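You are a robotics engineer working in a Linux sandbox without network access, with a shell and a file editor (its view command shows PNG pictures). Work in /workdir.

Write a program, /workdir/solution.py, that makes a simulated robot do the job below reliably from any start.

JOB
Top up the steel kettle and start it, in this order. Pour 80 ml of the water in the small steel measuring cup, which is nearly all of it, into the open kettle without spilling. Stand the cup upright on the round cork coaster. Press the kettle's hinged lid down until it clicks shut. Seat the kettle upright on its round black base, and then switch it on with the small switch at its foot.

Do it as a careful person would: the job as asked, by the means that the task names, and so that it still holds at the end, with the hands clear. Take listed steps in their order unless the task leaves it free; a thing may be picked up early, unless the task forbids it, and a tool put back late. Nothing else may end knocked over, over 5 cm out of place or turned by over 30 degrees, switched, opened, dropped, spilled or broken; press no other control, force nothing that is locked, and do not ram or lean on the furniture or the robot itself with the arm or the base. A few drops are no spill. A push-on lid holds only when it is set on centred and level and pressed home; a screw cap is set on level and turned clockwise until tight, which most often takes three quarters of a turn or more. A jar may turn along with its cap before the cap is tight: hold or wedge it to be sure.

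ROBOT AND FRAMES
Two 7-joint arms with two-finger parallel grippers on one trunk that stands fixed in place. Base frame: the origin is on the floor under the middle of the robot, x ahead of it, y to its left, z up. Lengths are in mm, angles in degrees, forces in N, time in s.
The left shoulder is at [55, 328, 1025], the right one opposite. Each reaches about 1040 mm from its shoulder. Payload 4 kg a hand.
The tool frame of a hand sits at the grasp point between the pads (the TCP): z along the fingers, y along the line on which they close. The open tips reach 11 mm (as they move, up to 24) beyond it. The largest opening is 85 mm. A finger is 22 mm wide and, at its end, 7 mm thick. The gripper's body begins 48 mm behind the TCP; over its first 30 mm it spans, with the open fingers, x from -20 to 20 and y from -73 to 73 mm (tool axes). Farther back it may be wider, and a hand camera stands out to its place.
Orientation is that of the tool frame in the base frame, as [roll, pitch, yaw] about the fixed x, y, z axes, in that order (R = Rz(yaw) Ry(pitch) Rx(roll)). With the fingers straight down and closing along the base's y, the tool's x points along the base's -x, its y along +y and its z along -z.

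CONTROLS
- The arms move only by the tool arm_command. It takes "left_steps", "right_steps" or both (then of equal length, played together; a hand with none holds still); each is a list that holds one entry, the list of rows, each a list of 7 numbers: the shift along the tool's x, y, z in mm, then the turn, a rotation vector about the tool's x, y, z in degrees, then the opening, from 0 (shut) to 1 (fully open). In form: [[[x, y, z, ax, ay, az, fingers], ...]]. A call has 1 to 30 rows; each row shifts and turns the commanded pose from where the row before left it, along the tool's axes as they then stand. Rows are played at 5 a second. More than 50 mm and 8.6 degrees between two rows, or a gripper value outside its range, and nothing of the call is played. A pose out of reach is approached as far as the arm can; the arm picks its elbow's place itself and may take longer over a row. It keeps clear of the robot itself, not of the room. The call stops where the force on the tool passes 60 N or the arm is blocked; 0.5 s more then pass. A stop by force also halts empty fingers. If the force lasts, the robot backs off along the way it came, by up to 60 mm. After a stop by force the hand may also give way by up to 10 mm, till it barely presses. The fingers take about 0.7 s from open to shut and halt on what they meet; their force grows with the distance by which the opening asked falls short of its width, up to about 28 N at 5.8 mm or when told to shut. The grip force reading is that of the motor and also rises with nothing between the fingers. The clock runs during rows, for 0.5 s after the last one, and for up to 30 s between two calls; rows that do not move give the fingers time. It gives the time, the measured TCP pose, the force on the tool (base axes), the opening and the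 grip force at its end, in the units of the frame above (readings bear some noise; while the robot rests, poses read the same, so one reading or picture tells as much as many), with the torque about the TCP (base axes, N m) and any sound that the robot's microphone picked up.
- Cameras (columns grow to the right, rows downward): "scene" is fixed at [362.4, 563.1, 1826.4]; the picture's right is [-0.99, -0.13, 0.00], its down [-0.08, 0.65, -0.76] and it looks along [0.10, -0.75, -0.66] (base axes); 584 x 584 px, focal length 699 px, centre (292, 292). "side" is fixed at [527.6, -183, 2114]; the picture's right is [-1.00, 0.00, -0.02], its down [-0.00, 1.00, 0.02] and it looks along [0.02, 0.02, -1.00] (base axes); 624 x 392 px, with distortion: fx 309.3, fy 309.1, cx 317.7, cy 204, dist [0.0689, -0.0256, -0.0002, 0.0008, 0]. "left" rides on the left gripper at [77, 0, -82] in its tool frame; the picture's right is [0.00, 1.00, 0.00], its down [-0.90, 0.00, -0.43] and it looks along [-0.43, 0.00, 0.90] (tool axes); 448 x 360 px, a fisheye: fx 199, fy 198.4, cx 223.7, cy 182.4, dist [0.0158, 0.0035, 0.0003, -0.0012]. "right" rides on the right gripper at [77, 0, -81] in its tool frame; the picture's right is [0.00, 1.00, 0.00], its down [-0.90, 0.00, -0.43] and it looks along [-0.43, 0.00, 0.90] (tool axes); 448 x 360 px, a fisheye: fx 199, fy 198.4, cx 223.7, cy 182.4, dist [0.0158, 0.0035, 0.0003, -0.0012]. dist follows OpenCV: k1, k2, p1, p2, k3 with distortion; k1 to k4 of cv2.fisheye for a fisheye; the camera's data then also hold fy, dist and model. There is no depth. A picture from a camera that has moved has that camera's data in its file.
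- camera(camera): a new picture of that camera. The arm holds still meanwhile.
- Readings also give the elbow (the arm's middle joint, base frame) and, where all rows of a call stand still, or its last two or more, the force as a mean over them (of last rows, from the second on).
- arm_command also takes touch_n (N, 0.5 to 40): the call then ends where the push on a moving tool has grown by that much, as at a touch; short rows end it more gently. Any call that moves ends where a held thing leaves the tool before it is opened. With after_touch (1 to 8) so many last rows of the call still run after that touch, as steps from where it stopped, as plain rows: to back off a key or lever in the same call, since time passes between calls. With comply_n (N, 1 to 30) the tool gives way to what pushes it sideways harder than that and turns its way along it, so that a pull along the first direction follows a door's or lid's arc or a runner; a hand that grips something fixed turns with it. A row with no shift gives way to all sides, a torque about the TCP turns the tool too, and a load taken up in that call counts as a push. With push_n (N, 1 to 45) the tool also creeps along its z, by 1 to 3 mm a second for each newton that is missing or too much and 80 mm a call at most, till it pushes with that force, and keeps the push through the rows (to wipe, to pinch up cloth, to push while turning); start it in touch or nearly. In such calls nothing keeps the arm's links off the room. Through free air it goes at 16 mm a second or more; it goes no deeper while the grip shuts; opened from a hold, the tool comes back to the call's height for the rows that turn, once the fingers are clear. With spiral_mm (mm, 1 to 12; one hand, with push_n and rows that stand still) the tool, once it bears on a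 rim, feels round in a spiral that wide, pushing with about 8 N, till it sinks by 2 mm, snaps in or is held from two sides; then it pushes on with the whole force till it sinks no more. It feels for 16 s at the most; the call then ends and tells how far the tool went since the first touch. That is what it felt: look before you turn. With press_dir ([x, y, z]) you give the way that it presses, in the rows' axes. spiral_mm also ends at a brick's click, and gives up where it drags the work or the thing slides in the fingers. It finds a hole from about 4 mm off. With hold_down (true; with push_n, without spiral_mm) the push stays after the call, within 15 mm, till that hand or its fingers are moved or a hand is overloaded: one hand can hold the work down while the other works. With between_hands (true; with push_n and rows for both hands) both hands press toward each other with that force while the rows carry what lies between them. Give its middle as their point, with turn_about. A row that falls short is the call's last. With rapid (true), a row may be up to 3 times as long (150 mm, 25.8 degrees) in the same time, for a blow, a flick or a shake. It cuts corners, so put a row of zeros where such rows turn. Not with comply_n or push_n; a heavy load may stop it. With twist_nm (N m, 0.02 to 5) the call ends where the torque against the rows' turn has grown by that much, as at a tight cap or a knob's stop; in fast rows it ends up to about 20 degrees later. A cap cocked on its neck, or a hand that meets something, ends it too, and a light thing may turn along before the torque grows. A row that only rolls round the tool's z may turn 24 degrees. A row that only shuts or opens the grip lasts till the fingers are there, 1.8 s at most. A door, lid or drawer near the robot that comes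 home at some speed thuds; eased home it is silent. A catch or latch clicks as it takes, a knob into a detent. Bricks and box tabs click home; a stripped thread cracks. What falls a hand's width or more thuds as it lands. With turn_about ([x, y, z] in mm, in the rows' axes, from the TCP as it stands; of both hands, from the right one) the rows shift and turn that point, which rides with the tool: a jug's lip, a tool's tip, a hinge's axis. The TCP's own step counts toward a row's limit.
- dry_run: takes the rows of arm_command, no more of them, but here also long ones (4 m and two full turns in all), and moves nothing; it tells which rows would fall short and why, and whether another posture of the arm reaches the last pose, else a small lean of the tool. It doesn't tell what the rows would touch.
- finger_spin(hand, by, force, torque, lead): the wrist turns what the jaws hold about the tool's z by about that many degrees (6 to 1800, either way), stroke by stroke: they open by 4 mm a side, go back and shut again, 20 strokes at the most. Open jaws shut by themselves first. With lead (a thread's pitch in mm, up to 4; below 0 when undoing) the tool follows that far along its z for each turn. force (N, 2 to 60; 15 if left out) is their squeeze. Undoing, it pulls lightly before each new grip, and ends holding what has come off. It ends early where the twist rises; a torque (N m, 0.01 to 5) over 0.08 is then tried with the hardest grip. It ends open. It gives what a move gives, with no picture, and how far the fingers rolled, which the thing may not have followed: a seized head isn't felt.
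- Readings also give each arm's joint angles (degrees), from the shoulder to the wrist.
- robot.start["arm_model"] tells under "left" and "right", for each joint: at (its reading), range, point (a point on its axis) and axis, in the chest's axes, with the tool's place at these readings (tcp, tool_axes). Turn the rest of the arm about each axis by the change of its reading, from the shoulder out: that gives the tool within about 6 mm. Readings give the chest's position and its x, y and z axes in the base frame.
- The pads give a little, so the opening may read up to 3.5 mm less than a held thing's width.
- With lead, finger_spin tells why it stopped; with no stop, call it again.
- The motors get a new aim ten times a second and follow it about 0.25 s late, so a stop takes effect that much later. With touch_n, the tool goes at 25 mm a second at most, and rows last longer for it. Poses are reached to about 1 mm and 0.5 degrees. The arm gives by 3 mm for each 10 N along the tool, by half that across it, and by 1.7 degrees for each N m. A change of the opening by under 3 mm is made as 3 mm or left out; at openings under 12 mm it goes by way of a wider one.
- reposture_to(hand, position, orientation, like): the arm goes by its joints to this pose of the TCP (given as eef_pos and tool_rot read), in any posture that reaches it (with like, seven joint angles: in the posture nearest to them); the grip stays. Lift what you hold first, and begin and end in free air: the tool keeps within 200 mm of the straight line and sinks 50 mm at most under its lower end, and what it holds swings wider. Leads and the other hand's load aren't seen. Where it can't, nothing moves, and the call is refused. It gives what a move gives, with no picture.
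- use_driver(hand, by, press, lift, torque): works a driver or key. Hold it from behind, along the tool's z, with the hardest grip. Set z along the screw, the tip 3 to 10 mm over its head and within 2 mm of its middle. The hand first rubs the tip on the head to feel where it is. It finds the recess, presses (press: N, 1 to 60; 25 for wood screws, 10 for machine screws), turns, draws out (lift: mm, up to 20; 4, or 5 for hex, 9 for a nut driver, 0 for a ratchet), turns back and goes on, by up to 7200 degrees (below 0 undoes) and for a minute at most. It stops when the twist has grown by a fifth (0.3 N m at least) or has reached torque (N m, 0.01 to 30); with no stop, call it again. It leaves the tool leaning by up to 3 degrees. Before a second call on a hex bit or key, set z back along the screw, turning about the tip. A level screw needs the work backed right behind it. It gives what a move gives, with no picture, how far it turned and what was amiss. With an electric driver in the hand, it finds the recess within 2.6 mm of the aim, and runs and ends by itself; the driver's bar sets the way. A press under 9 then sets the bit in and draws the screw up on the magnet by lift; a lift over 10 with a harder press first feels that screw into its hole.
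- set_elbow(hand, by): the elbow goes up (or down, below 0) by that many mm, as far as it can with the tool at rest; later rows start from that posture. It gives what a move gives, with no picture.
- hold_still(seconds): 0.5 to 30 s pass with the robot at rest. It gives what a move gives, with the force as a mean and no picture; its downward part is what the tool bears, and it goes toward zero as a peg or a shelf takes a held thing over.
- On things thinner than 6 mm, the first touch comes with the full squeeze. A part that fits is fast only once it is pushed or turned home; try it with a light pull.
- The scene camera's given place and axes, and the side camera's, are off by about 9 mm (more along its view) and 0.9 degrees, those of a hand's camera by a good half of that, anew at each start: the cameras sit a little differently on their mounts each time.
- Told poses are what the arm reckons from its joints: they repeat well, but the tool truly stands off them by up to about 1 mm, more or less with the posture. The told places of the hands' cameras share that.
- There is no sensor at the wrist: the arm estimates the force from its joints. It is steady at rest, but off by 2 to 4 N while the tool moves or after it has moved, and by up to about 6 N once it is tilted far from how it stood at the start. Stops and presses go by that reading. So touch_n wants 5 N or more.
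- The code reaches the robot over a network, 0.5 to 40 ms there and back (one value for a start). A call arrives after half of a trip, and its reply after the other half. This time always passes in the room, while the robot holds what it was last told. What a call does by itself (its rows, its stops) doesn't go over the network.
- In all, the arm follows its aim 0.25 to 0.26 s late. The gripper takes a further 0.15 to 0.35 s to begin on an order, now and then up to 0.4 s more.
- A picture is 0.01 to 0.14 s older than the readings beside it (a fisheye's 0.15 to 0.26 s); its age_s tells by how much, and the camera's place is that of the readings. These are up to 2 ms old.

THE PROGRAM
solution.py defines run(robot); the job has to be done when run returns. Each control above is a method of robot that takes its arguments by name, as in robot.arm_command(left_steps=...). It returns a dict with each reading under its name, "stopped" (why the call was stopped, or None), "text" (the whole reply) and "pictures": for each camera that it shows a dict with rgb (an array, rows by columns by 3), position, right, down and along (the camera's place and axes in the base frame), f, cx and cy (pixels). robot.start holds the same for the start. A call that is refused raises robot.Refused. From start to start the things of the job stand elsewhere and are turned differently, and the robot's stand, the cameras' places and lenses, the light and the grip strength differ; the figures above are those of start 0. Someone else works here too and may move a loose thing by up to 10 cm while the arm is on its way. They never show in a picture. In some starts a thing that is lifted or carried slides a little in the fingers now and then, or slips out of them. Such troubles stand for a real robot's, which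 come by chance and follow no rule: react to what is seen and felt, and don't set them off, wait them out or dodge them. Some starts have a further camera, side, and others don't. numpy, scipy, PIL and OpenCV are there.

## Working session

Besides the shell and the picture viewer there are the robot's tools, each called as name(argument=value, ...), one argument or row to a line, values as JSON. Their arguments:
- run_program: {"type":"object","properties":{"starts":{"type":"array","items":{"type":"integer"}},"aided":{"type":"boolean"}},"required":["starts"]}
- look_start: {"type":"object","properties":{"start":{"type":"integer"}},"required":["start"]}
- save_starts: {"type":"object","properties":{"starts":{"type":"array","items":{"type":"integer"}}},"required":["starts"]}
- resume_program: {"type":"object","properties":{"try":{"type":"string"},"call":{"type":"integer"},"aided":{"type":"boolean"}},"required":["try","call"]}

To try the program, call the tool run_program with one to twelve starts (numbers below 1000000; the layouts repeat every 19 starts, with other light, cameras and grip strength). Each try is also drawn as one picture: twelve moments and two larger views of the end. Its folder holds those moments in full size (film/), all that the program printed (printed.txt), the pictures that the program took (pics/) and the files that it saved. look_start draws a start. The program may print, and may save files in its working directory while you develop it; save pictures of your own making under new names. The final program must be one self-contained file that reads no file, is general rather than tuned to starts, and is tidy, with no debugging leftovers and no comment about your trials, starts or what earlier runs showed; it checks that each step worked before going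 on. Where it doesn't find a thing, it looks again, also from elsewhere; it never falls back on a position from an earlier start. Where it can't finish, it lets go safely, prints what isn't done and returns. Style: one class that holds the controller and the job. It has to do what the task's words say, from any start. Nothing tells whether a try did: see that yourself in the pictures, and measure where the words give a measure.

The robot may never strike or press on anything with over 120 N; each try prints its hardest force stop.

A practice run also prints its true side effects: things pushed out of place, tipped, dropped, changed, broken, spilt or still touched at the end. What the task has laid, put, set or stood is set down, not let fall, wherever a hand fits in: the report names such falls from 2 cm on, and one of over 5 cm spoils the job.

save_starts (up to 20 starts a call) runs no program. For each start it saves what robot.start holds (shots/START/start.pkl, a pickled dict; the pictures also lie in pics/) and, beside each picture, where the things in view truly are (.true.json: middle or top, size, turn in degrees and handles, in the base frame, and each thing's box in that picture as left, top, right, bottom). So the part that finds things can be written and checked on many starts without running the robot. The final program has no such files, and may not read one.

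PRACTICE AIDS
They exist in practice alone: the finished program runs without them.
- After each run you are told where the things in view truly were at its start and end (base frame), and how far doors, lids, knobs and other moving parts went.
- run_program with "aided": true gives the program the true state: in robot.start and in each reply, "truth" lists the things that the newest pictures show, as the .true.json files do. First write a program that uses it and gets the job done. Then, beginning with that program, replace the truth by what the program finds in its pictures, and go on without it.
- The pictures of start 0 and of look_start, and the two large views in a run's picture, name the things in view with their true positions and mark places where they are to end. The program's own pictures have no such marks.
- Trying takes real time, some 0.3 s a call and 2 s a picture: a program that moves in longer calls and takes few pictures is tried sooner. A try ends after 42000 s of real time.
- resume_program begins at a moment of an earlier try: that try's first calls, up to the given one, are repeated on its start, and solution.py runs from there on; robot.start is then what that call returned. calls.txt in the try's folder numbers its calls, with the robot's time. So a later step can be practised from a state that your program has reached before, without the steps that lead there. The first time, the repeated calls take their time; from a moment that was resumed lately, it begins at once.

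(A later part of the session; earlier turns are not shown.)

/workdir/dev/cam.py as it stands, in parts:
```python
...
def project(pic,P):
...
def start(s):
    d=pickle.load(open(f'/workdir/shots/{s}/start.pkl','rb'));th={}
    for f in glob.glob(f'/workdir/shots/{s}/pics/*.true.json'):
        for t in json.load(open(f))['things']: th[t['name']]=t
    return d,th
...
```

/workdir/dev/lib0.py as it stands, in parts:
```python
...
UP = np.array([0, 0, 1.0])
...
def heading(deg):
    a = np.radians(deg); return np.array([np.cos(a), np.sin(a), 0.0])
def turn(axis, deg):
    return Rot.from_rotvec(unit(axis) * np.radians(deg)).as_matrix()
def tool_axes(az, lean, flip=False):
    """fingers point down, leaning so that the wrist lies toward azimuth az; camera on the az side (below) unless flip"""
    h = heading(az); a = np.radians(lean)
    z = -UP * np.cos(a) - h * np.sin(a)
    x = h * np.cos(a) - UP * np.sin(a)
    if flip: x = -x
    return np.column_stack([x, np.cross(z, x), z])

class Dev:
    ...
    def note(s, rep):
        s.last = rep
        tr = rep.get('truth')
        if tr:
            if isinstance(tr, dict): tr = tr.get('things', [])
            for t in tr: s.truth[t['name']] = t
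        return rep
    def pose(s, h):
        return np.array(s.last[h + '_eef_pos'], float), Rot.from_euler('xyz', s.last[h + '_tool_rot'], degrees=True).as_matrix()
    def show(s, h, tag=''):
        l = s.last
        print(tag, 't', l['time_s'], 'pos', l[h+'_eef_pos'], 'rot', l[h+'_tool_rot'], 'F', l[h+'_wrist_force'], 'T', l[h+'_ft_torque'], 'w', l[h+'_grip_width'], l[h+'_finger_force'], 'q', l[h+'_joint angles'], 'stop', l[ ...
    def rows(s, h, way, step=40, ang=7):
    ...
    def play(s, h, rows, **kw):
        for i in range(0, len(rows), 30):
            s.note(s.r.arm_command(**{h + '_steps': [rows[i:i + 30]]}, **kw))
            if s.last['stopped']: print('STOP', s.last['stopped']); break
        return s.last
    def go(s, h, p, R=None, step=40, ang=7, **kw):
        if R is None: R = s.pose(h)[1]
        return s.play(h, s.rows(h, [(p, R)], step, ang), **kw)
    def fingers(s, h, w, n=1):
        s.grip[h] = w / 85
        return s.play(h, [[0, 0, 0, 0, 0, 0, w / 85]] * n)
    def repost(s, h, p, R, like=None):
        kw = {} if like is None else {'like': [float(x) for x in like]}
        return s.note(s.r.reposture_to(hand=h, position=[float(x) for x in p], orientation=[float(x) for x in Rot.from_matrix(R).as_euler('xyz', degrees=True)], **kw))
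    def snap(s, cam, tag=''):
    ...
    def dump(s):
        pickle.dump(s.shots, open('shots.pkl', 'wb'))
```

```bash
cd /workdir; python3 - <<'E'
import sys;sys.path.insert(0,'dev')
from cam import *
from lib0 import heading,UP
t=[]
def sect(pic,c,u,r0=-110,r1=160,z0=-10,z1=330,k=2.5):
    rs=np.arange(r0,r1,1/k);zs=np.arange(z1,z0,-1/k)
    Z,Rr=np.meshgrid(zs,rs,indexing='ij')
    uv=project(pic,c+Rr[...,None]*u+Z[...,None]*UP).astype(np.float32)
    im=cv2.remap(pic['rgb'],uv[...,0],uv[...,1],cv2.INTER_CUBIC)[...,::-1].copy()
    im=(255*(im/255.)**0.7).astype(np.uint8)
    for r in range(-100,160,20): cv2.line(im,(int((r-r0)*k),0),(int((r-r0)*k),2000),(255,100,0),1);cv2.putText(im,str(r),(int((r-r0)*k),10),0,.35,(0,0,255))
    for z in range(0,330,20): cv2.line(im,(0,int((z1-z)*k)),(2000,int((z1-z)*k)),(255,100,0),1);cv2.putText(im,str(z),(0,int((z1-z)*k)),0,.35,(0,0,255))
    return im
S=pickle.load(open('runs/002_start2/shots.pkl','rb'))
k=S[0]['truth']['kettle'];u=heading(k['yaw']);c=np.array(k['centre'])-31.5*u;c[2]=914
t.append(sect(S[4]['pic'],c,u));t.append(sect(S[6]['pic'],c,u))
S=pickle.load(open('runs/003_start2/shots.pkl','rb'))
t.append(sect(S[4]['pic'],c,u))
cv2.imwrite('dev/a.jpg',np.hstack(t))
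E
```

```text
(no output)
```

View /workdir/dev/a.jpg

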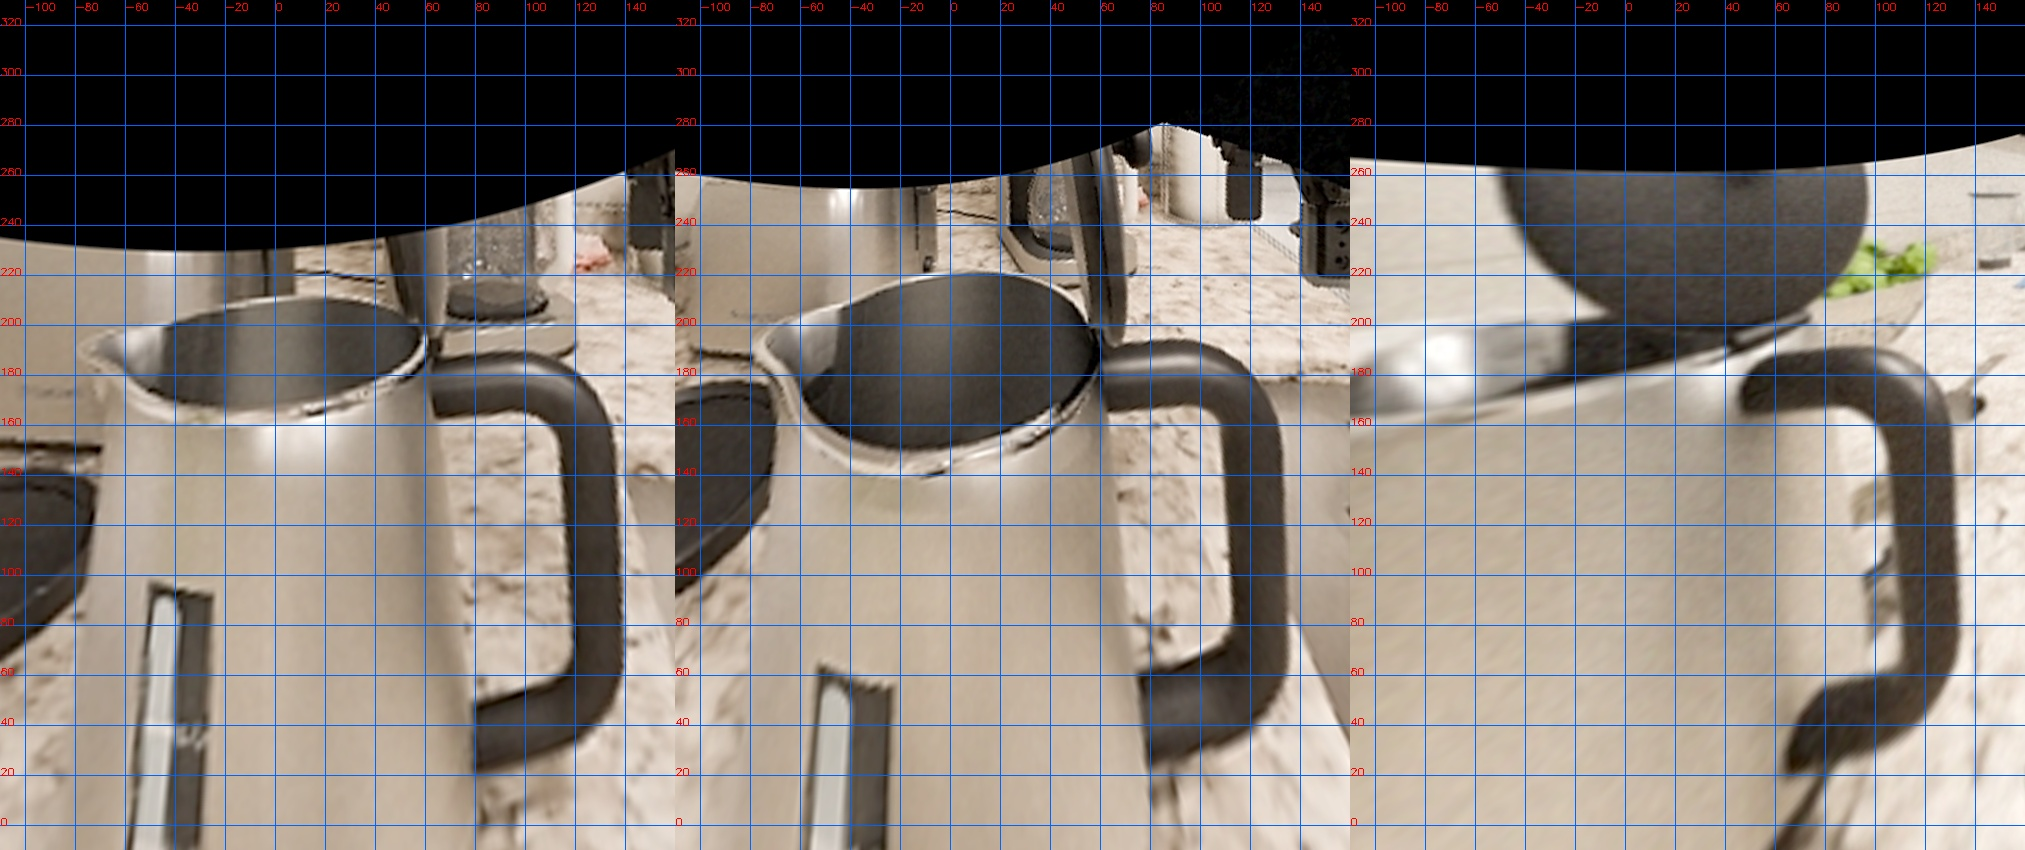

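```bash
cd /workdir; cat > dev/e3.py <<'E'
def tr(d,names=('kettle',)):
    for n in names:
        t=d.truth.get(n)
        if t: print('    T',n,{k:t[k] for k in ('centre','yaw','tilt','now','foot_top_z') if k in t})
def run(robot):
    d = Dev(robot)
    try:
        h='right'
        for lean,r,z in ((15,88,177),(45,112,170),(55,123,125),(0,120,160)):
            d.snap(h)
            k=d.truth['kettle']; yaw=k['yaw']; u=heading(yaw); c=np.array(k['centre'])-31.5*u; c[2]=914
            R=tool_axes(yaw,lean,True); g=c+u*r+UP*z-R[:,2]*4
            print('GRASP',lean,r,z)
            d.go(h,g-R[:,2]*70,R); d.fingers(h,55); d.go(h,g,R,step=20); d.show(h)
            d.fingers(h,0); d.show(h); d.snap(h); tr(d)
            for dz in (10,25,50):
                d.go(h,g+UP*dz,R,step=5); d.show(h,dz); d.snap('scene'); tr(d)
            d.note(robot.hold_still(seconds=3)); d.show(h); d.snap('scene'); tr(d)
            d.go(h,g,R,step=5); d.show(h); d.snap(h); tr(d)
            d.fingers(h,55); d.go(h,g-R[:,2]*70,R); d.snap(h); tr(d)
    finally:
        d.dump()
E
cat dev/lib0.py dev/e3.py > solution.py
```

```text
(no output)
```

resume_program(
  try="003_start2",
  call=59,
  aided=true,
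)

```text
start 2: the program ran to its end; ended at 118 s after 76 calls; force stops 0; side effects: none; picture: runs/004_start2/film.png
truly, at the start (base frame, mm): measuring cup middle [513.0, -23.0, 940.0], turned 94.0 degrees; kettle middle [511.0, -257.0, 1012.0], turned -176.0 degrees; cork coaster middle [454.0, 152.0, 916.0], turned -113.0 degrees; kettle lid middle [489.0, -259.0, 1170.0], turned to 81.9 degrees (shut 0.0, open 82.0); kettle base top [791.0, -366.0, 931.0], turned 180.0 degrees; kettle switch middle [481.0, -162.0, 936.0], turned to -0.0 degrees (shut 0.0, open 14.0); knotted salt sachet middle [475.0, 485.0, 955.0], turned 180.0 degrees; broccoli floret middle [682.0, 187.0, 1052.0], turned -104.0 degrees; blender base dial middle [667.0, -182.0, 984.0], turned to 0.0 degrees (shut 0.0, open 140.0); coffee maker brew button middle [410.0, -700.0, 1186.0], slid to -0.0 (shut 0.0, open 3.0); broccoli floret middle [702.0, 208.0, 1008.0], turned -107.0 degrees; broccoli floret middle [683.0, 151.0, 1013.0], turned -31.0 degrees; broccoli floret middle [741.0, 216.0, 1027.0], turned 177.0 degrees; broccoli floret middle [725.0, 164.0, 1038.0], turned 90.0 degrees; broccoli floret middle [707.0, 172.0, 971.0], turned 115.0 degrees; broccoli floret middle [712.0, 116.0, 1032.0], turned -129.0 degrees
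truly, at the end (base frame, mm): measuring cup middle [513.0, -23.0, 940.0], turned 94.0 degrees; kettle middle [535.0, -254.0, 1012.0], turned -176.0 degrees; cork coaster middle [454.0, 152.0, 916.0], turned -113.0 degrees; kettle lid middle [563.0, -253.0, 1113.0], turned to -0.0 degrees (shut 0.0, open 82.0); kettle base top [791.0, -366.0, 931.0], turned 180.0 degrees; kettle switch middle [505.0, -160.0, 936.0], turned to 0.0 degrees (shut 0.0, open 14.0); knotted salt sachet middle [475.0, 485.0, 955.0], turned 180.0 degrees; blender base dial middle [667.0, -182.0, 984.0], turned to 0.0 degrees (shut 0.0, open 140.0); broccoli floret middle [682.0, 187.0, 1052.0], turned -104.0 degrees; broccoli floret middle [702.0, 208.0, 1008.0], turned -107.0 degrees; blender base middle [765.0, -165.0, 996.0], turned -80.0 degrees; broccoli floret middle [683.0, 151.0, 1013.0], turned -31.0 degrees; broccoli floret middle [741.0, 216.0, 1027.0], turned 177.0 degrees; broccoli floret middle [725.0, 164.0, 1038.0], turned 90.0 degrees; broccoli floret middle [707.0, 172.0, 971.0], turned 115.0 degrees; broccoli floret middle [712.0, 116.0, 1032.0], turned -129.0 degrees
truly, parts that move: kettle lid turns from 0 (shut) to 82 (open) degrees: 81.9 at the start, -0 to 81.9 on the way, -0 at the end; kettle switch turns from 0 (shut) to 14 (open) degrees: -0 at the start, -0 to -0 on the way, 0 at the end; blender base dial turns from 0 (shut) to 140 (open) degrees: 0 at the start, 0 to 0 on the way, 0 at the end; coffee maker brew button slides from 0 (shut) to 3 (open) mm: -0 at the start, -0 to -0 on the way, -0 at the end
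]
    T kettle {'centre': [534.0, -254.0, 1012.0], 'yaw': -176.0, 'tilt': 0, 'foot_top_z': [914.0, 1110.0]}
 t 97.3 pos [407.5, -262.7, 1059.8] rot [-179.9, -54.8, 4.3] F [1.4, -2.1, 4.3] T [0.45, 0.76, 0.29] w 0.0 32.7 q [-57.8, -37.3, -36.5, 145.0, -83.2, 37.8, 80.5] stop None []
    T kettle {'centre': [535.0, -254.0, 1012.0], 'yaw': -176.0, 'tilt': 0, 'foot_top_z': [914.0, 1110.0]}
    T kettle {'centre': [535.0, -254.0, 1012.0], 'yaw': -176.0, 'tilt': 0, 'foot_top_z': [914.0, 1110.0]}
GRASP 0 120 160
 t 104.3 pos [447.6, -260.7, 1077.8] rot [179.9, 0.1, 4.0] F [-0.8, -0.4, 1.6] T [0.02, -0.06, 0.07] w 55.1 0.0 q [-120.5, -29.5, -95.8, 86.2, -29.3, 90.5, 27.5] stop None []
 t 105.6 pos [447.3, -260.4, 1078.2] rot [-180.0, 0.1, 4.0] F [-0.9, -0.3, 1.6] T [0.11, -0.02, 0.06] w 23.5 44.7 q [-120.4, -29.5, -95.8, 86.1, -29.3, 90.6, 27.5] stop None []
    T kettle {'centre': [535.0, -254.0, 1012.0], 'yaw': -176.0, 'tilt': 0, 'foot_top_z': [914.0, 1110.0]}
10 t 106.5 pos [446.5, -260.1, 1084.4] rot [-179.9, 0.7, 3.9] F [0.3, -0.3, -8.6] T [0.0, 0.28, -0.06] w 23.5 44.8 q [-121.0, -29.4, -96.0, 84.7, -29.1, 92.3, 27.2] stop None []
    T kettle {'centre': [532.0, -254.0, 1015.0], 'yaw': -176.0, 'tilt': 2, 'foot_top_z': [914.0, 1117.0]}
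25 t 107.9 pos [446.4, -260.7, 1103.6] rot [179.9, -0.1, 4.0] F [-1.1, 0.7, -8.9] T [-0.04, 0.35, 0.0] w 23.5 44.9 q [-120.3, -28.3, -95.0, 82.3, -28.3, 94.2, 26.3] stop None []
    T kettle {'centre': [523.0, -255.0, 1026.0], 'yaw': -176.0, 'tilt': 8, 'foot_top_z': [913.0, 1138.0]}
50 t 109.4 pos [446.6, -260.0, 1131.4] rot [179.9, -0.4, 3.9] F [-0.7, -2.3, -9.9] T [0.41, 0.2, -0.03] w 23.5 44.7 q [-121.0, -27.4, -94.6, 77.6, -27.8, 98.5, 25.1] stop None []
    T kettle {'centre': [507.0, -256.0, 1041.0], 'yaw': -176.0, 'tilt': 19, 'foot_top_z': [913.0, 1169.0]}
 t 113.0 pos [446.6, -260.0, 1131.3] rot [179.9, -0.4, 4.0] F [-0.3, -2.2, -10.2] T [0.42, 0.17, -0.04] w 23.5 44.9 q [-120.9, -27.4, -94.6, 77.6, -27.8, 98.4, 25.1] stop None []
    T kettle {'centre': [507.0, -256.0, 1041.0], 'yaw': -176.0, 'tilt': 19, 'foot_top_z': [912.0, 1169.0]}
 t 115.7 pos [447.2, -260.4, 1079.5] rot [-179.8, -0.9, 3.9] F [-1.3, -0.8, -0.2] T [0.18, -0.25, 0.01] w 23.5 44.7 q [-119.3, -29.1, -94.7, 86.9, -29.6, 89.7, 27.6] stop None []
    T kettle {'centre': [535.0, -255.0, 1012.0], 'yaw': -176.0, 'tilt': 0, 'foot_top_z': [914.0, 1110.0]}
    T kettle {'centre': [535.0, -254.0, 1012.0], 'yaw': -176.0, 'tilt': 0, 'foot_top_z': [914.0, 1110.0]}
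```

```bash
cd /workdir; cut -c1-210 runs/004_start2/printed.txt | head -62
```

```text
GRASP 15 88 177
 t 48.5 pos [446.5, -261.3, 1094.8] rot [180.0, -14.9, 4.2] F [2.6, -0.4, 2.8] T [0.1, 0.4, 0.06] w 55.1 0.0 q [5.3, 0.7, -6.1, 98.7, 2.1, 65.8, -7.8] stop None []
 t 50.0 pos [446.3, -261.2, 1094.7] rot [180.0, -14.9, 3.8] F [3.0, -0.4, 2.0] T [0.26, 0.22, 0.19] w 23.5 44.8 q [5.4, 0.7, -6.1, 98.8, 2.2, 65.8, -8.3] stop None []
    T kettle {'centre': [504.0, -257.0, 1012.0], 'yaw': -176.0, 'tilt': 0, 'foot_top_z': [914.0, 1110.0]}
10 t 51.2 pos [447.9, -260.7, 1100.8] rot [179.9, -14.2, 3.8] F [3.5, -0.6, -10.3] T [0.04, 0.68, -0.07] w 23.5 44.8 q [5.5, 1.2, -6.2, 96.9, 2.3, 67.9, -8.4] stop None []
    T kettle {'centre': [502.0, -257.0, 1016.0], 'yaw': -176.0, 'tilt': 2, 'foot_top_z': [914.0, 1118.0]}
25 t 52.5 pos [446.3, -261.6, 1120.3] rot [-179.5, -15.0, 4.3] F [1.5, -1.8, -10.0] T [0.44, 0.74, 0.05] w 23.5 44.7 q [5.1, 0.0, -5.8, 94.7, 1.3, 70.3, -6.8] stop None []
    T kettle {'centre': [489.0, -258.0, 1028.0], 'yaw': -175.0, 'tilt': 10, 'foot_top_z': [913.0, 1143.0]}
50 t 54.0 pos [445.6, -260.0, 1148.5] rot [179.8, -15.6, 4.0] F [0.4, 0.1, -13.7] T [0.16, 0.48, 0.01] w 23.5 44.8 q [5.6, -0.5, -6.2, 90.3, 2.3, 74.8, -8.1] stop None []
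    T kettle {'centre': [471.0, -259.0, 1050.0], 'yaw': -176.0, 'tilt': 21, 'foot_top_z': [920.0, 1181.0]}
 t 57.6 pos [446.0, -260.9, 1148.5] rot [179.6, -15.8, 4.0] F [0.7, -0.5, -11.8] T [0.19, 0.66, 0.01] w 23.5 45.2 q [5.6, -0.6, -6.3, 90.5, 2.5, 74.6, -8.2] stop None []
    T kettle {'centre': [472.0, -260.0, 1051.0], 'yaw': -176.0, 'tilt': 20, 'foot_top_z': [920.0, 1181.0]}
 t 60.5 pos [445.9, -261.2, 1096.1] rot [-179.9, -16.7, 3.9] F [-1.3, 0.7, 0.7] T [0.11, -0.25, 0.11] w 23.5 44.9 q [5.3, -0.7, -6.2, 100.4, 2.3, 63.7, -8.3] stop None []
    T kettle {'centre': [503.0, -257.0, 1012.0], 'yaw': -176.0, 'tilt': 0, 'foot_top_z': [914.0, 1110.0]}
    T kettle {'centre': [503.0, -257.0, 1012.0], 'yaw': -176.0, 'tilt': 0, 'foot_top_z': [914.0, 1110.0]}
GRASP 45 112 170
 t 66.3 pos [419.8, -262.6, 1086.6] rot [-179.8, -45.0, 4.0] F [-0.9, -0.4, 3.8] T [0.34, 0.32, 0.06] w 55.1 0.0 q [0.9, -20.0, -11.7, 130.8, 6.1, 24.4, -13.9] stop None []
 t 67.8 pos [419.7, -262.8, 1086.3] rot [-179.8, -45.0, 3.9] F [-1.2, 0.1, 3.8] T [0.3, 0.04, -0.19] w 23.5 45.1 q [0.8, -20.1, -11.7, 130.9, 6.1, 24.4, -14.0] stop None []
    T kettle {'centre': [503.0, -257.0, 1012.0], 'yaw': -176.0, 'tilt': 0, 'foot_top_z': [914.0, 1110.0]}
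10 t 69.0 pos [421.2, -262.8, 1094.8] rot [-180.0, -44.4, 4.0] F [0.5, 0.6, -7.3] T [0.25, 0.5, -0.04] w 23.5 44.4 q [1.3, -20.1, -11.2, 129.0, 5.9, 27.0, -13.5] stop None []
    T kettle {'centre': [501.0, -257.0, 1017.0], 'yaw': -176.0, 'tilt': 3, 'foot_top_z': [914.0, 1120.0]}
25 t 70.3 pos [418.4, -262.7, 1114.1] rot [-179.8, -45.7, 3.9] F [1.5, -1.1, -8.4] T [0.37, 0.57, 0.15] w 23.5 44.5 q [2.0, -22.1, -10.4, 127.2, 5.3, 29.5, -12.8] stop None []
    T kettle {'centre': [489.0, -258.0, 1028.0], 'yaw': -176.0, 'tilt': 9, 'foot_top_z': [913.0, 1142.0]}
50 t 72.6 pos [420.1, -262.5, 1136.6] rot [179.7, -45.0, 4.2] F [0.9, -2.0, -9.4] T [0.43, 0.63, 0.3] w 23.5 45.0 q [2.5, -22.3, -9.9, 122.6, 5.0, 35.0, -12.1] stop None []
    T kettle {'centre': [475.0, -259.0, 1040.0], 'yaw': -176.0, 'tilt': 18, 'foot_top_z': [912.0, 1168.0]}
 t 76.2 pos [420.2, -262.8, 1136.7] rot [179.9, -45.0, 4.1] F [1.6, -0.3, -8.0] T [0.24, 0.81, 0.1] w 23.5 44.6 q [2.7, -22.3, -9.7, 122.6, 4.9, 35.0, -11.9] stop None []
    T kettle {'centre': [475.0, -259.0, 1040.0], 'yaw': -176.0, 'tilt': 19, 'foot_top_z': [912.0, 1168.0]}
 t 78.7 pos [419.7, -262.1, 1088.3] rot [-180.0, -46.1, 4.0] F [-1.4, -2.6, -0.8] T [0.47, 0.19, 0.21] w 23.5 44.5 q [-0.1, -20.6, -12.7, 131.6, 6.6, 23.1, -14.7] stop None []
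    T kettle {'centre': [502.0, -256.0, 1012.0], 'yaw': -176.0, 'tilt': 0, 'foot_top_z': [914.0, 1111.0]}
    T kettle {'centre': [502.0, -256.0, 1012.0], 'yaw': -176.0, 'tilt': 0, 'foot_top_z': [914.0, 1110.0]}
GRASP 55 123 125
 t 84.5 pos [357.8, -265.3, 1077.5] rot [179.7, -54.6, 4.1] F [0.2, 0.4, 1.1] T [0.33, 0.36, -0.09] w 55.1 0.1 q [-7.0, -36.2, -17.1, 144.9, -11.6, 15.7, 1.4] stop None []
 t 85.8 pos [357.9, -265.8, 1077.8] rot [179.5, -54.7, 4.2] F [0.0, 0.5, 0.3] T [0.31, 0.27, -0.1] w 0.0 32.1 q [-7.0, -36.2, -17.0, 144.9, -11.5, 15.8, 1.4] stop None []
    T kettle {'centre': [502.0, -256.0, 1012.0], 'yaw': -176.0, 'tilt': 0, 'foot_top_z': [914.0, 1110.0]}
10 t 88.1 pos [379.7, -264.3, 1069.6] rot [-179.8, -54.4, 3.7] F [-1.8, -1.9, 2.8] T [0.39, 0.45, 0.3] w 0.0 32.4 q [-54.2, -43.1, -27.7, 144.9, -72.0, 43.1, 71.4] stop None []
    T kettle {'centre': [506.0, -256.0, 1012.0], 'yaw': -176.0, 'tilt': 0, 'foot_top_z': [914.0, 1110.0]}
25 t 89.9 pos [407.0, -262.2, 1065.6] rot [-179.9, -54.8, 3.8] F [-3.5, -1.3, 1.5] T [0.32, 0.35, 0.18] w 0.0 32.3 q [-57.0, -38.1, -35.8, 144.0, -80.4, 37.9, 76.8] stop None []
    T kettle {'centre': [534.0, -254.0, 1012.0], 'yaw': -176.0, 'tilt': 0, 'foot_top_z': [914.0, 1110.0]}
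50 t 91.6 pos [407.4, -262.6, 1091.4] rot [-180.0, -55.2, 3.9] F [0.7, -1.3, 2.3] T [0.38, 0.55, 0.15] w 0.0 32.6 q [-56.6, -40.2, -32.0, 140.2, -73.1, 41.9, 69.9] stop None []
    T kettle {'centre': [534.0, -254.0, 1012.0], 'yaw': -176.0, 'tilt': 0, 'foot_top_z': [914.0, 1110.0]}
 t 95.2 pos [407.6, -262.7, 1091.4] rot [-180.0, -55.3, 3.9] F [0.8, -1.2, 2.3] T [0.36, 0.56, 0.15] w 0.0 32.4 q [-56.6, -40.2, -32.0, 140.2, -73.2, 41.8, 70.0] stop None []
    T kettle {'centre': [534.0, -254.0, 1012.0], 'yaw': -176.0, 'tilt': 0, 'foot_top_z': [914.0, 1110.0]}
 t 97.3 pos [407.5, -262.7, 1059.8] rot [-179.9, -54.8, 4.3] F [1.4, -2.1, 4.3] T [0.45, 0.76, 0.29] w 0.0 32.7 q [-57.8, -37.3, -36.5, 145.0, -83.2, 37.8, 80.5] stop None []
    T kettle {'centre': [535.0, -254.0, 1012.0], 'yaw': -176.0, 'tilt': 0, 'foot_top_z': [914.0, 1110.0]}
    T kettle {'centre': [535.0, -254.0, 1012.0], 'yaw': -176.0, 'tilt': 0, 'foot_top_z': [914.0, 1110.0]}
GRASP 0 120 160
 t 104.3 pos [447.6, -260.7, 1077.8] rot [179.9, 0.1, 4.0] F [-0.8, -0.4, 1.6] T [0.02, -0.06, 0.07] w 55.1 0.0 q [-120.5, -29.5, -95.8, 86.2, -29.3, 90.5, 27.5] stop None []
 t 105.6 pos [447.3, -260.4, 1078.2] rot [-180.0, 0.1, 4.0] F [-0.9, -0.3, 1.6] T [0.11, -0.02, 0.06] w 23.5 44.7 q [-120.4, -29.5, -95.8, 86.1, -29.3, 90.6, 27.5] stop None []
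    T kettle {'centre': [535.0, -254.0, 1012.0], 'yaw': -176.0, 'tilt': 0, 'foot_top_z': [914.0, 1110.0]}
10 t 106.5 pos [446.5, -260.1, 1084.4] rot [-179.9, 0.7, 3.9] F [0.3, -0.3, -8.6] T [0.0, 0.28, -0.06] w 23.5 44.8 q [-121.0, -29.4, -96.0, 84.7, -29.1, 92.3, 27.2] stop None []
    T kettle {'centre': [532.0, -254.0, 1015.0], 'yaw': -176.0, 'tilt': 2, 'foot_top_z': [914.0, 1117.0]}
25 t 107.9 pos [446.4, -260.7, 1103.6] rot [179.9, -0.1, 4.0] F [-1.1, 0.7, -8.9] T [-0.04, 0.35, 0.0] w 23.5 44.9 q [-120.3, -28.3, -95.0, 82.3, -28.3, 94.2, 26.3] stop None []
    T kettle {'centre': [523.0, -255.0, 1026.0], 'yaw': -176.0, 'tilt': 8, 'foot_top_z': [913.0, 1138.0]}
50 t 109.4 pos [446.6, -260.0, 1131.4] rot [179.9, -0.4, 3.9] F [-0.7, -2.3, -9.9] T [0.41, 0.2, -0.03] w 23.5 44.7 q [-121.0, -27.4, -94.6, 77.6, -27.8, 98.5, 25.1] stop None []
    T kettle {'centre': [507.0, -256.0, 1041.0], 'yaw': -176.0, 'tilt': 19, 'foot_top_z': [913.0, 1169.0]}
 t 113.0 pos [446.6, -260.0, 1131.3] rot [179.9, -0.4, 4.0] F [-0.3, -2.2, -10.2] T [0.42, 0.17, -0.04] w 23.5 44.9 q [-120.9, -27.4, -94.6, 77.6, -27.8, 98.4, 25.1] stop None []
    T kettle {'centre': [507.0, -256.0, 1041.0], 'yaw': -176.0, 'tilt': 19, 'foot_top_z': [912.0, 1169.0]}
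 t 115.7 pos [447.2, -260.4, 1079.5] rot [-179.8, -0.9, 3.9] F [-1.3, -0.8, -0.2] T [0.18, -0.25, 0.01] w 23.5 44.7 q [-119.3, -29.1, -94.7, 86.9, -29.6, 89.7, 27.6] stop None []
    T kettle {'centre': [535.0, -255.0, 1012.0], 'yaw': -176.0, 'tilt': 0, 'foot_top_z': [914.0, 1110.0]}
    T kettle {'centre': [535.0, -254.0, 1012.0], 'yaw': -176.0, 'tilt': 0, 'foot_top_z': [914.0, 1110.0]}
```

```bash
cd /workdir; cat > dev/kin.py <<'E'
import numpy as np
from scipy.spatial.transform import Rotation as Rot
class Chain:
    def __init__(s,m,chest=(0,0,1025)):
        s.at=np.array(m['at']);s.pt=np.array(m['point'])+chest;s.ax=np.array(m['axis']);s.ax/=np.linalg.norm(s.ax,axis=1)[:,None]
        s.tcp=np.array(m['tcp'])+chest;s.R=np.array(m['tool_axes']).T;s.lim=np.array(m['range'])
    def fk(s,q):
        Rs=Rot.from_rotvec(s.ax*np.radians(q-s.at)[:,None]).as_matrix()
        R=np.eye(3);t=np.zeros(3);P=[];A=[]
        for i in range(7):
            P.append(R@s.pt[i]+t);A.append(R@s.ax[i])
            t=t+R@(s.pt[i]-Rs[i]@s.pt[i]);R=R@Rs[i]
        return R@s.tcp+t,R@s.R,np.array(P),np.array(A)
    def ik(s,q,p,R,W=np.ones(7),it=6):
        for _ in range(it):
            p0,R0,P,A=s.fk(q)
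            e=np.r_[(p-p0)/1000,Rot.from_matrix(R@R0.T).as_rotvec()]
            J=np.vstack([np.cross(A,(p0-P)/1000).T,A.T])*W
            q=q+W*np.degrees(J.T@np.linalg.solve(J@J.T+1e-5*np.eye(6),e))
        return q
E
cat > dev/e4.py <<'E'
def run(robot):
    d = Dev(robot); log=[]
    def rec(h,tag): log.append((h,tag,d.pose(h),np.array(d.last[h+'_joint angles']),d.last[h+'_elbow']))
    def go(h,p,R):
        rows=d.rows(h,[(p,R)])
        d.play(h,rows); rec(h,'go'); d.show(h)
    try:
        for h,sg in (('right',-1),('left',1)):
            p,R=d.pose(h); rec(h,'start')
            go(h,p+[0,0,130],R)
            d.repost(h,[400,335*sg,1290],tool_axes(180,30,True),[0,-10,0,110,0,50,0]); rec(h,'re')
            for p,az,lean in (([450,200*sg,1290],180,30),([450,50*sg,1290],180,30),([450,50*sg,1290],180-40*sg,30),([500,200*sg,1290],180+40*sg,45),([450,300*sg,1290],180+70*sg,70),([450,300*sg,1290],180,30),([550,400*sg,1330],180,60),([400,335*sg,1290],180,30)):
                go(h,p,tool_axes(az,lean,True))
            r=d.note(robot.set_elbow(hand=h,by=-60)); rec(h,'el'); d.show(h); print(r['text'])
            d.play(h,[[0,0,0,0,0,0,1]]*5); rec(h,'go'); d.show(h)
            go(h,[450,200*sg,1290],tool_axes(180,30,True))
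            go(h,[400,335*sg,1290],tool_axes(180,30,True))
            r=d.note(robot.set_elbow(hand=h,by=200)); rec(h,'el'); d.show(h); print(r['text'])
    finally:
        pickle.dump((log,robot.start['arm_model']),open('log.pkl','wb'))
E
cat dev/lib0.py dev/e4.py > solution.py
```

```text
(no output)
```

run_program(
  starts=[2],
)

```text
start 2: the program ran to its end; ended at 74 s after 30 calls; force stops 0; side effects: none; picture: runs/005_start2/film.png
truly, at the start (base frame, mm): measuring cup middle [513.0, -23.0, 940.0], turned 94.0 degrees; kettle middle [511.0, -257.0, 1012.0], turned -176.0 degrees; cork coaster middle [454.0, 152.0, 916.0], turned -113.0 degrees; kettle lid middle [489.0, -259.0, 1170.0], turned to 81.9 degrees (shut 0.0, open 82.0); kettle base top [791.0, -366.0, 931.0], turned 180.0 degrees; kettle switch middle [481.0, -162.0, 936.0], turned to -0.0 degrees (shut 0.0, open 14.0); knotted salt sachet middle [475.0, 485.0, 955.0], turned 180.0 degrees; broccoli floret middle [682.0, 187.0, 1052.0], turned -104.0 degrees; blender base dial middle [667.0, -182.0, 984.0], turned to 0.0 degrees (shut 0.0, open 140.0); coffee maker brew button middle [410.0, -700.0, 1186.0], slid to -0.0 (shut 0.0, open 3.0); broccoli floret middle [702.0, 208.0, 1008.0], turned -107.0 degrees; broccoli floret middle [683.0, 151.0, 1013.0], turned -31.0 degrees; broccoli floret middle [741.0, 216.0, 1027.0], turned 177.0 degrees; broccoli floret middle [725.0, 164.0, 1038.0], turned 90.0 degrees; broccoli floret middle [707.0, 172.0, 971.0], turned 115.0 degrees; broccoli floret middle [712.0, 116.0, 1032.0], turned -129.0 degrees
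truly, at the end (base frame, mm): measuring cup middle [513.0, -23.0, 940.0], turned 94.0 degrees; kettle middle [511.0, -257.0, 1012.0], turned -176.0 degrees; cork coaster middle [454.0, 152.0, 916.0], turned -113.0 degrees; kettle lid middle [489.0, -259.0, 1170.0], turned to 81.9 degrees (shut 0.0, open 82.0); kettle base top [791.0, -366.0, 931.0], turned 180.0 degrees; kettle switch middle [481.0, -162.0, 936.0], turned to -0.0 degrees (shut 0.0, open 14.0); coffee maker brew button middle [410.0, -700.0, 1186.0], slid to -0.0 (shut 0.0, open 3.0); broccoli floret middle [682.0, 187.0, 1052.0], turned -104.0 degrees; knotted salt sachet middle [475.0, 485.0, 955.0], turned 180.0 degrees; broccoli floret middle [702.0, 208.0, 1008.0], turned -107.0 degrees; blender base dial middle [667.0, -182.0, 984.0], turned to 0.0 degrees (shut 0.0, open 140.0); broccoli floret middle [683.0, 151.0, 1013.0], turned -31.0 degrees; broccoli floret middle [725.0, 164.0, 1038.0], turned 90.0 degrees; broccoli floret middle [741.0, 216.0, 1027.0], turned 177.0 degrees
truly, parts that move: kettle lid turns from 0 (shut) to 82 (open) degrees: 81.9 at the start, 81.9 to 81.9 on the way, 81.9 at the end; kettle switch turns from 0 (shut) to 14 (open) degrees: -0 at the start, -0 to -0 on the way, -0 at the end; blender base dial turns from 0 (shut) to 140 (open) degrees: 0 at the start, 0 to 0 on the way, 0 at the end; coffee maker brew button slides from 0 (shut) to 3 (open) mm: -0 at the start, -0 to -0 on the way, -0 at the end
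os [401.7, 334.0, 1288.1] rot [-179.7, -30.2, -0.2] F [0.0, 2.3, 1.0] T [-0.41, 0.17, -0.34] w 85.3 0.2 q [14.7, -14.8, 9.5, 81.4, 5.1, 83.0, -4.0] stop None []
 t 67.6 pos [401.5, 333.6, 1288.9] rot [-179.8, -30.3, -0.2] F [-0.3, 2.1, 0.9] T [-0.47, 0.05, -0.33] w 85.3 0.0 q [103.4, -34.4, 35.0, 82.0, 50.4, 106.7, -47.3] stop None []
time_s: 67.6
left_eef_pos: [401.5, 333.6, 1288.9]
left_tool_rot: [-179.8, -30.3, -0.2]
left_wrist_force: [-0.3, 2.1, 0.9]
left_ft_torque: [-0.47, 0.05, -0.33]
left_grip_width: 85.3
left_finger_force: 0.0
left_joint angles: [103.4, -34.4, 35.0, 82.0, 50.4, 106.7, -47.3]
left_elbow: [121.0, 556.9, 1374.0]
right_eef_pos: [400.4, -334.5, 1289.0]
right_tool_rot: [-179.5, -30.1, 0.0]
right_wrist_force: [1.0, -0.9, 0.1]
right_ft_torque: [0.33, 0.11, 0.15]
right_grip_width: 85.3
right_finger_force: 0.1
right_joint angles: [46.9, -18.4, 26.8, 81.6, 17.2, 85.6, -15.9]
right_elbow: [-25.1, -429.2, 1424.9]
chest position: [-0.1, -0.1, 1024.8]
chest axes: [[1.0, 0.0, 0.0], [0.0, 1.0, 0.0], [0.0, 0.0, 1.0]]
 t 69.1 pos [401.5, 333.7, 1289.0] rot [-179.7, -30.3, -0.1] F [0.0, 2.0, 0.7] T [-0.45, 0.08, -0.31] w 85.3 0.1 q [103.3, -34.3, 35.0, 82.0, 50.3, 106.6, -47.3] stop None []
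 t 70.4 pos [449.3, 199.6, 1289.5] rot [-179.6, -29.7, -0.1] F [-0.2, 2.0, 0.7] T [-0.44, 0.11, -0.27] w 85.3 0.0 q [118.9, -16.6, 61.7, 73.3, 39.1, 94.3, -45.8] stop None []
 t 71.7 pos [400.2, 335.4, 1288.4] rot [179.2, -30.3, 0.1] F [-1.2, 1.1, 0.0] T [-0.38, -0.09, -0.09] w 85.3 0.0 q [98.0, -33.3, 35.2, 82.2, 46.9, 103.2, -44.3] stop None []
 t 74.2 pos [401.0, 336.0, 1288.9] rot [179.3, -30.1, 0.2] F [1.6, 1.9, -0.8] T [-0.3, 0.28, -0.28] w 85.3 0.0 q [46.5, -18.4, 26.9, 81.7, 17.0, 85.5, -15.6] stop None []
time_s: 74.2
left_eef_pos: [401.0, 336.0, 1288.9]
left_tool_rot: [179.3, -30.1, 0.2]
left_wrist_force: [1.6, 1.9, -0.8]
left_ft_torque: [-0.3, 0.28, -0.28]
left_grip_width: 85.3
left_finger_force: 0.0
left_joint angles: [46.5, -18.4, 26.9, 81.7, 17.0, 85.5, -15.6]
left_elbow: [-25.0, 429.0, 1425.1]
left hand out of reach, approached as far as the arm can: row 1
right_eef_pos: [400.5, -334.5, 1288.9]
right_tool_rot: [-179.5, -30.0, 0.0]
right_wrist_force: [-0.8, -1.5, -0.9]
right_ft_torque: [0.38, -0.22, 0.22]
right_grip_width: 85.3
right_finger_force: 0.0
right_joint angles: [46.8, -18.4, 26.8, 81.6, 17.2, 85.7, -15.9]
right_elbow: [-24.9, -429.1, 1424.8]
chest position: [-0.1, -0.1, 1024.8]
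chest axes: [[1.0, 0.0, 0.0], [0.0, 1.0, 0.0], [0.0, 0.0, 1.0]]
```

```bash
cd /workdir; cat > dev/fitnull.py <<'E'
import sys;sys.path.insert(0,'dev')
from kin import *
import pickle
np.set_printoptions(precision=1,suppress=True,linewidth=200)
log,m=pickle.load(open('runs/005_start2/log.pkl','rb'))
prev=None
for h,tag,(p,R),q,el in log:
    ch=Chain(m[h])
    pf,Rf,P,A=ch.fk(q)
    s=''
    if tag=='go':
        p0,R0,q0=prev;qq=q0.copy();rv=Rot.from_matrix(R0.T@R).as_rotvec()
        for t in np.linspace(0,1,40)[1:]: qq=ch.ik(qq,p0+(p-p0)*t,R0@Rot.from_rotvec(rv*t).as_matrix(),it=2)
        s=f'pred {qq} el {ch.fk(qq)[2][3]}'
    print(h,tag,p,q,el,'fkerr',np.linalg.norm(pf-p).round(1),s)
    prev=(p,R,q)
E
python3 dev/fitnull.py; grep -n "out of reach" runs/005_start2/printed.txt
```

```text
right start [ 373.1 -335.  1129.3] [-109.3  -21.   -77.1   89.9  -20.7   94.8 -148.8] [101.9, -178.9, 1414.9] fkerr 0.4 
right go [ 372.5 -335.  1259.6] [-122.5  -16.7  -87.2   62.   -19.   117.5 -153.7] [118.8, -216.0, 1426.0] fkerr 0.6 pred [-122.6  -18.2  -84.4   62.1  -20.7  118.2 -151.6] el [ 124.8 -208.  1422.6]
right re [ 399.9 -334.9 1289.9] [ -1.4 -14.3   0.4  80.8  -0.9  83.4   1.7] [-44.0, -332.9, 1433.0] fkerr 0.5 
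right go [ 450.  -200.  1289.3] [  4.7  -3.  -21.6  71.8  11.9  83.9 -25. ] [36.0, -338.0, 1445.1] fkerr 0.1 pred [  5.   -3.  -21.3  71.8  12.   83.9 -25.1] el [  36.1 -337.9 1445. ]
right go [ 449.4  -50.3 1290.1] [ 26.4  12.7 -34.2  56.6  32.6  94.8 -51. ] [141.9, -296.0, 1435.9] fkerr 0.4 pred [ 26.5  12.6 -34.   56.6  32.5  94.8 -50.9] el [ 142.1 -296.3 1436.3]
right go [ 450.4  -49.4 1289. ] [  3.7   6.5 -35.8  63.5   3.1  81.2   2.2] [105.1, -334.2, 1443.1] fkerr 0.5 pred [  3.2   6.6 -36.5  63.6   3.3  81.1   2.1] el [ 104.6 -334.1 1443.4]
right go [ 500.1 -200.8 1289.4] [ 22.2  12.8 -30.9  65.4  52.2 100.2 -81.2] [145.9, -302.0, 1436.0] fkerr 0.8 pred [ 21.7  12.9 -31.6  65.3  52.5 100.4 -81.3] el [ 146.8 -302.3 1435.8]
right go [ 450.1 -299.7 1290.4] [  32.    15.9  -19.5   81.4   69.4  116.4 -108.1] [159.1, -275.0, 1429.9] fkerr 0.1 pred [  29.1   16.3  -23.6   81.4   70.3  117.4 -108.5] el [ 163.9 -278.9 1429.5]
right go [ 450.4 -300.2 1290.7] [19.1 -7.8  9.4 75.9  6.1 82.2 -8.7] [9.0, -354.0, 1442.0] fkerr 0.2 pred [19.9 -7.8 10.  75.9  6.3 82.2 -8.9] el [   8.9 -354.3 1441.9]
right go [ 549.4 -400.3 1329.4] [ 18.5 -13.2  25.9  93.   -4.4  39.8  11.4] [-27.1, -365.9, 1435.0] fkerr 1.3 pred [ 19.3 -13.3  26.4  93.   -4.1  39.7  11.2] el [ -27.1 -366.8 1435. ]
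right go [ 399.8 -335.5 1290.1] [ 14.5 -15.2   9.5  81.4   5.1  83.1  -4.2] [-44.2, -363.0, 1431.1] fkerr 0.7 pred [ 15.3 -15.2   9.9  81.5   5.4  83.1  -4.4] el [ -44.1 -364.1 1431.3]
right el [ 400.3 -335.4 1290.1] [104.4 -34.8  34.9  81.5  50.9 107.9 -47.8] [124.8, -558.1, 1372.0] fkerr 0.4 
right go [ 400.2 -335.5 1290. ] [104.3 -34.7  34.9  81.5  50.8 107.9 -47.8] [125.0, -557.9, 1373.0] fkerr 0.3 pred [104.4 -34.8  34.9  81.5  50.9 107.9 -47.8] el [ 125.2 -557.8 1372.8]
right go [ 449.6 -199.3 1289.8] [119.3 -16.9  61.3  73.5  39.9  94.5 -46.3] [125.2, -427.9, 1428.8] fkerr 0.4 pred [124.4 -19.7  60.9  73.6  44.2  97.1 -49.4] el [ 144.3 -437.8 1423. ]
right go [ 400.6 -334.3 1289.7] [ 98.9 -33.   35.5  81.8  47.2 103.8 -44.5] [101.0, -553.0, 1380.1] fkerr 0.8 pred [100.5 -33.6  35.4  81.7  48.3 104.9 -45.5] el [ 108.4 -554.9 1377.4]
right el [ 400.8 -334.1 1288.8] [ 46.8 -18.4  26.8  81.6  17.2  85.6 -15.9] [-23.9, -428.9, 1424.9] fkerr 0.8 
left start [ 373.8  336.2 1129.3] [112.  -36.7  64.1  92.8  33.6 102.9 135. ] [160.9, 556.1, 1365.1] fkerr 0.5 
left go [ 373.6  337.1 1259.1] [112.2 -20.4  77.9  65.   22.6 117.5 155.7] [123.0, 456.0, 1420.9] fkerr 0.5 pred [119.7 -29.1  67.   65.   32.2 122.8 143.1] el [ 166.9  498.9 1395.4]
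left re [ 400.   334.6 1290.2] [  0.  -14.    1.2  80.3  -0.5  83.9   1.4] [-40.9, 334.9, 1433.1] fkerr 1.0 
left go [ 450.6  200.9 1290.2] [  5.8  -3.2 -20.5  72.   12.   83.7 -25.2] [35.0, 338.0, 1444.9] fkerr 0.7 pred [  6.4  -3.2 -20.   72.   12.1  83.6 -25.3] el [  35.4  338.7 1445. ]
left go [ 449.5   50.3 1289.4] [ 26.9  12.7 -33.3  56.4  32.   94.8 -50.5] [142.1, 295.9, 1435.9] fkerr 0.7 pred [ 27.2  12.7 -32.9  56.5  31.9  94.8 -50.5] el [ 141.9  295.3 1436.3]
left go [ 450.2   50.2 1290.4] [  4.3   5.9 -34.3  64.    2.1  80.6   3.1] [100.0, 333.1, 1444.0] fkerr 0.5 pred [  3.8   6.  -34.9  64.    2.2  80.6   2.9] el [ 100.5  334.  1443.8]
left go [ 498.9  199.9 1289.4] [ 23.3  13.  -30.   65.3  52.6 100.7 -81.3] [146.0, 298.8, 1436.0] fkerr 0.5 pred [ 22.6  13.1 -31.1  65.3  52.9 100.9 -81.5] el [ 147.7  300.4 1435.5]
left go [ 450.3  300.4 1290.3] [  30.2   16.2  -21.8   81.2   69.9  117.1 -108.4] [163.1, 277.1, 1428.9] fkerr 0.7 pred [  29.6   16.3  -22.7   81.2   70.   117.2 -108.5] el [ 163.4  278.1 1429.6]
left go [ 450.4  300.7 1290.6] [16.4 -7.6  7.5 75.7  5.4 82.3 -8.2] [9.1, 351.2, 1442.0] fkerr 0.3 pred [17.  -7.6  7.9 75.7  5.6 82.4 -8.4] el [   9.3  351.3 1442.2]
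left go [ 549.3  399.8 1330.6] [ 18.8 -13.3  26.2  92.8  -4.9  39.9  12.1] [-27.0, 365.9, 1434.9] fkerr 0.4 pred [ 16.7 -13.   24.8  92.8  -6.2  39.9  13.1] el [ -26.8  362.4 1435.5]
left go [ 401.7  334.  1288.1] [ 14.7 -14.8   9.5  81.4   5.1  83.   -4. ] [-41.1, 362.1, 1432.0] fkerr 0.8 pred [ 15.5 -14.8   9.9  81.5   5.4  83.   -4.3] el [ -41.4  363.8 1432. ]
left el [ 401.5  333.6 1288.9] [103.4 -34.4  35.   82.   50.4 106.7 -47.3] [121.0, 556.9, 1374.0] fkerr 0.4 
left go [ 401.5  333.7 1289. ] [103.3 -34.3  35.   82.   50.3 106.6 -47.3] [120.1, 557.0, 1373.9] fkerr 0.5 pred [103.4 -34.3  35.   82.   50.4 106.7 -47.4] el [ 120.7  556.5 1374.4]
left go [ 449.3  199.6 1289.5] [118.9 -16.6  61.7  73.3  39.1  94.3 -45.8] [123.2, 425.9, 1430.1] fkerr 0.3 pred [123.2 -18.9  61.4  73.4  42.7  96.5 -48.5] el [ 139.2  435.2 1424.7]
left go [ 400.2  335.4 1288.4] [ 98.  -33.3  35.2  82.2  46.9 103.2 -44.3] [97.9, 555.1, 1378.0] fkerr 0.6 pred [ 99.8 -33.9  35.   82.3  48.  104.3 -45.4] el [ 105.7  557.4 1376.2]
left el [ 401.   336.  1288.9] [ 46.5 -18.4  26.9  81.7  17.   85.5 -15.6] [-25.0, 429.0, 1425.1] fkerr 0.1 
51:right hand out of reach, approached as far as the arm can: row 1
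96:left hand out of reach, approached as far as the arm can: row 1
```

```bash
cd /workdir; cat > dev/e5.py <<'E'
def tr(d,names=('kettle',)):
    for n in names:
        t=d.truth.get(n)
        if t: print('    T',n,{k:t[k] for k in ('centre','yaw','tilt','now','foot_top_z') if k in t})
def side(A,lean=90):
    return tool_axes(A,lean,True)@turn([0,0,1],-90)
def run(robot):
    d = Dev(robot)
    try:
        h='right'
        first=True
        for obl,lean,r,z in ((15,90,86,179),(30,90,92,179),(15,75,86,179)):
            d.snap('scene')
            k=d.truth['kettle']; yaw=k['yaw']; u=heading(yaw); c=np.array(k['centre'])-31.5*u; c[2]=914
            R=side(yaw-90+obl,lean); g=c+u*r+UP*z+R[:,2]*0
            print('GRASP',obl,lean,r,z,R[:,0])
            if first:
                d.go(h,[380,-200,1290],tool_axes(160,45,True))
                d.go(h,[400,-160,1250],R); d.show(h)
                first=False
            d.go(h,g-R[:,2]*80,R); d.fingers(h,55); d.snap(h); d.go(h,g,R,step=20); d.show(h); d.snap(h)
            d.fingers(h,0); d.show(h); d.snap(h); tr(d)
            for dz in (10,25,50):
                d.go(h,g+UP*dz,R,step=5); d.show(h,dz); d.snap('scene'); tr(d)
            d.note(robot.hold_still(seconds=3)); d.show(h); d.snap(h); tr(d)
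            d.go(h,g,R,step=5); d.show(h); d.snap(h); tr(d)
            d.fingers(h,55); d.go(h,g-R[:,2]*80,R); d.snap(h); tr(d)
    finally:
        d.dump()
E
cat dev/lib0.py dev/e5.py > solution.py
```

```text
(no output)
```

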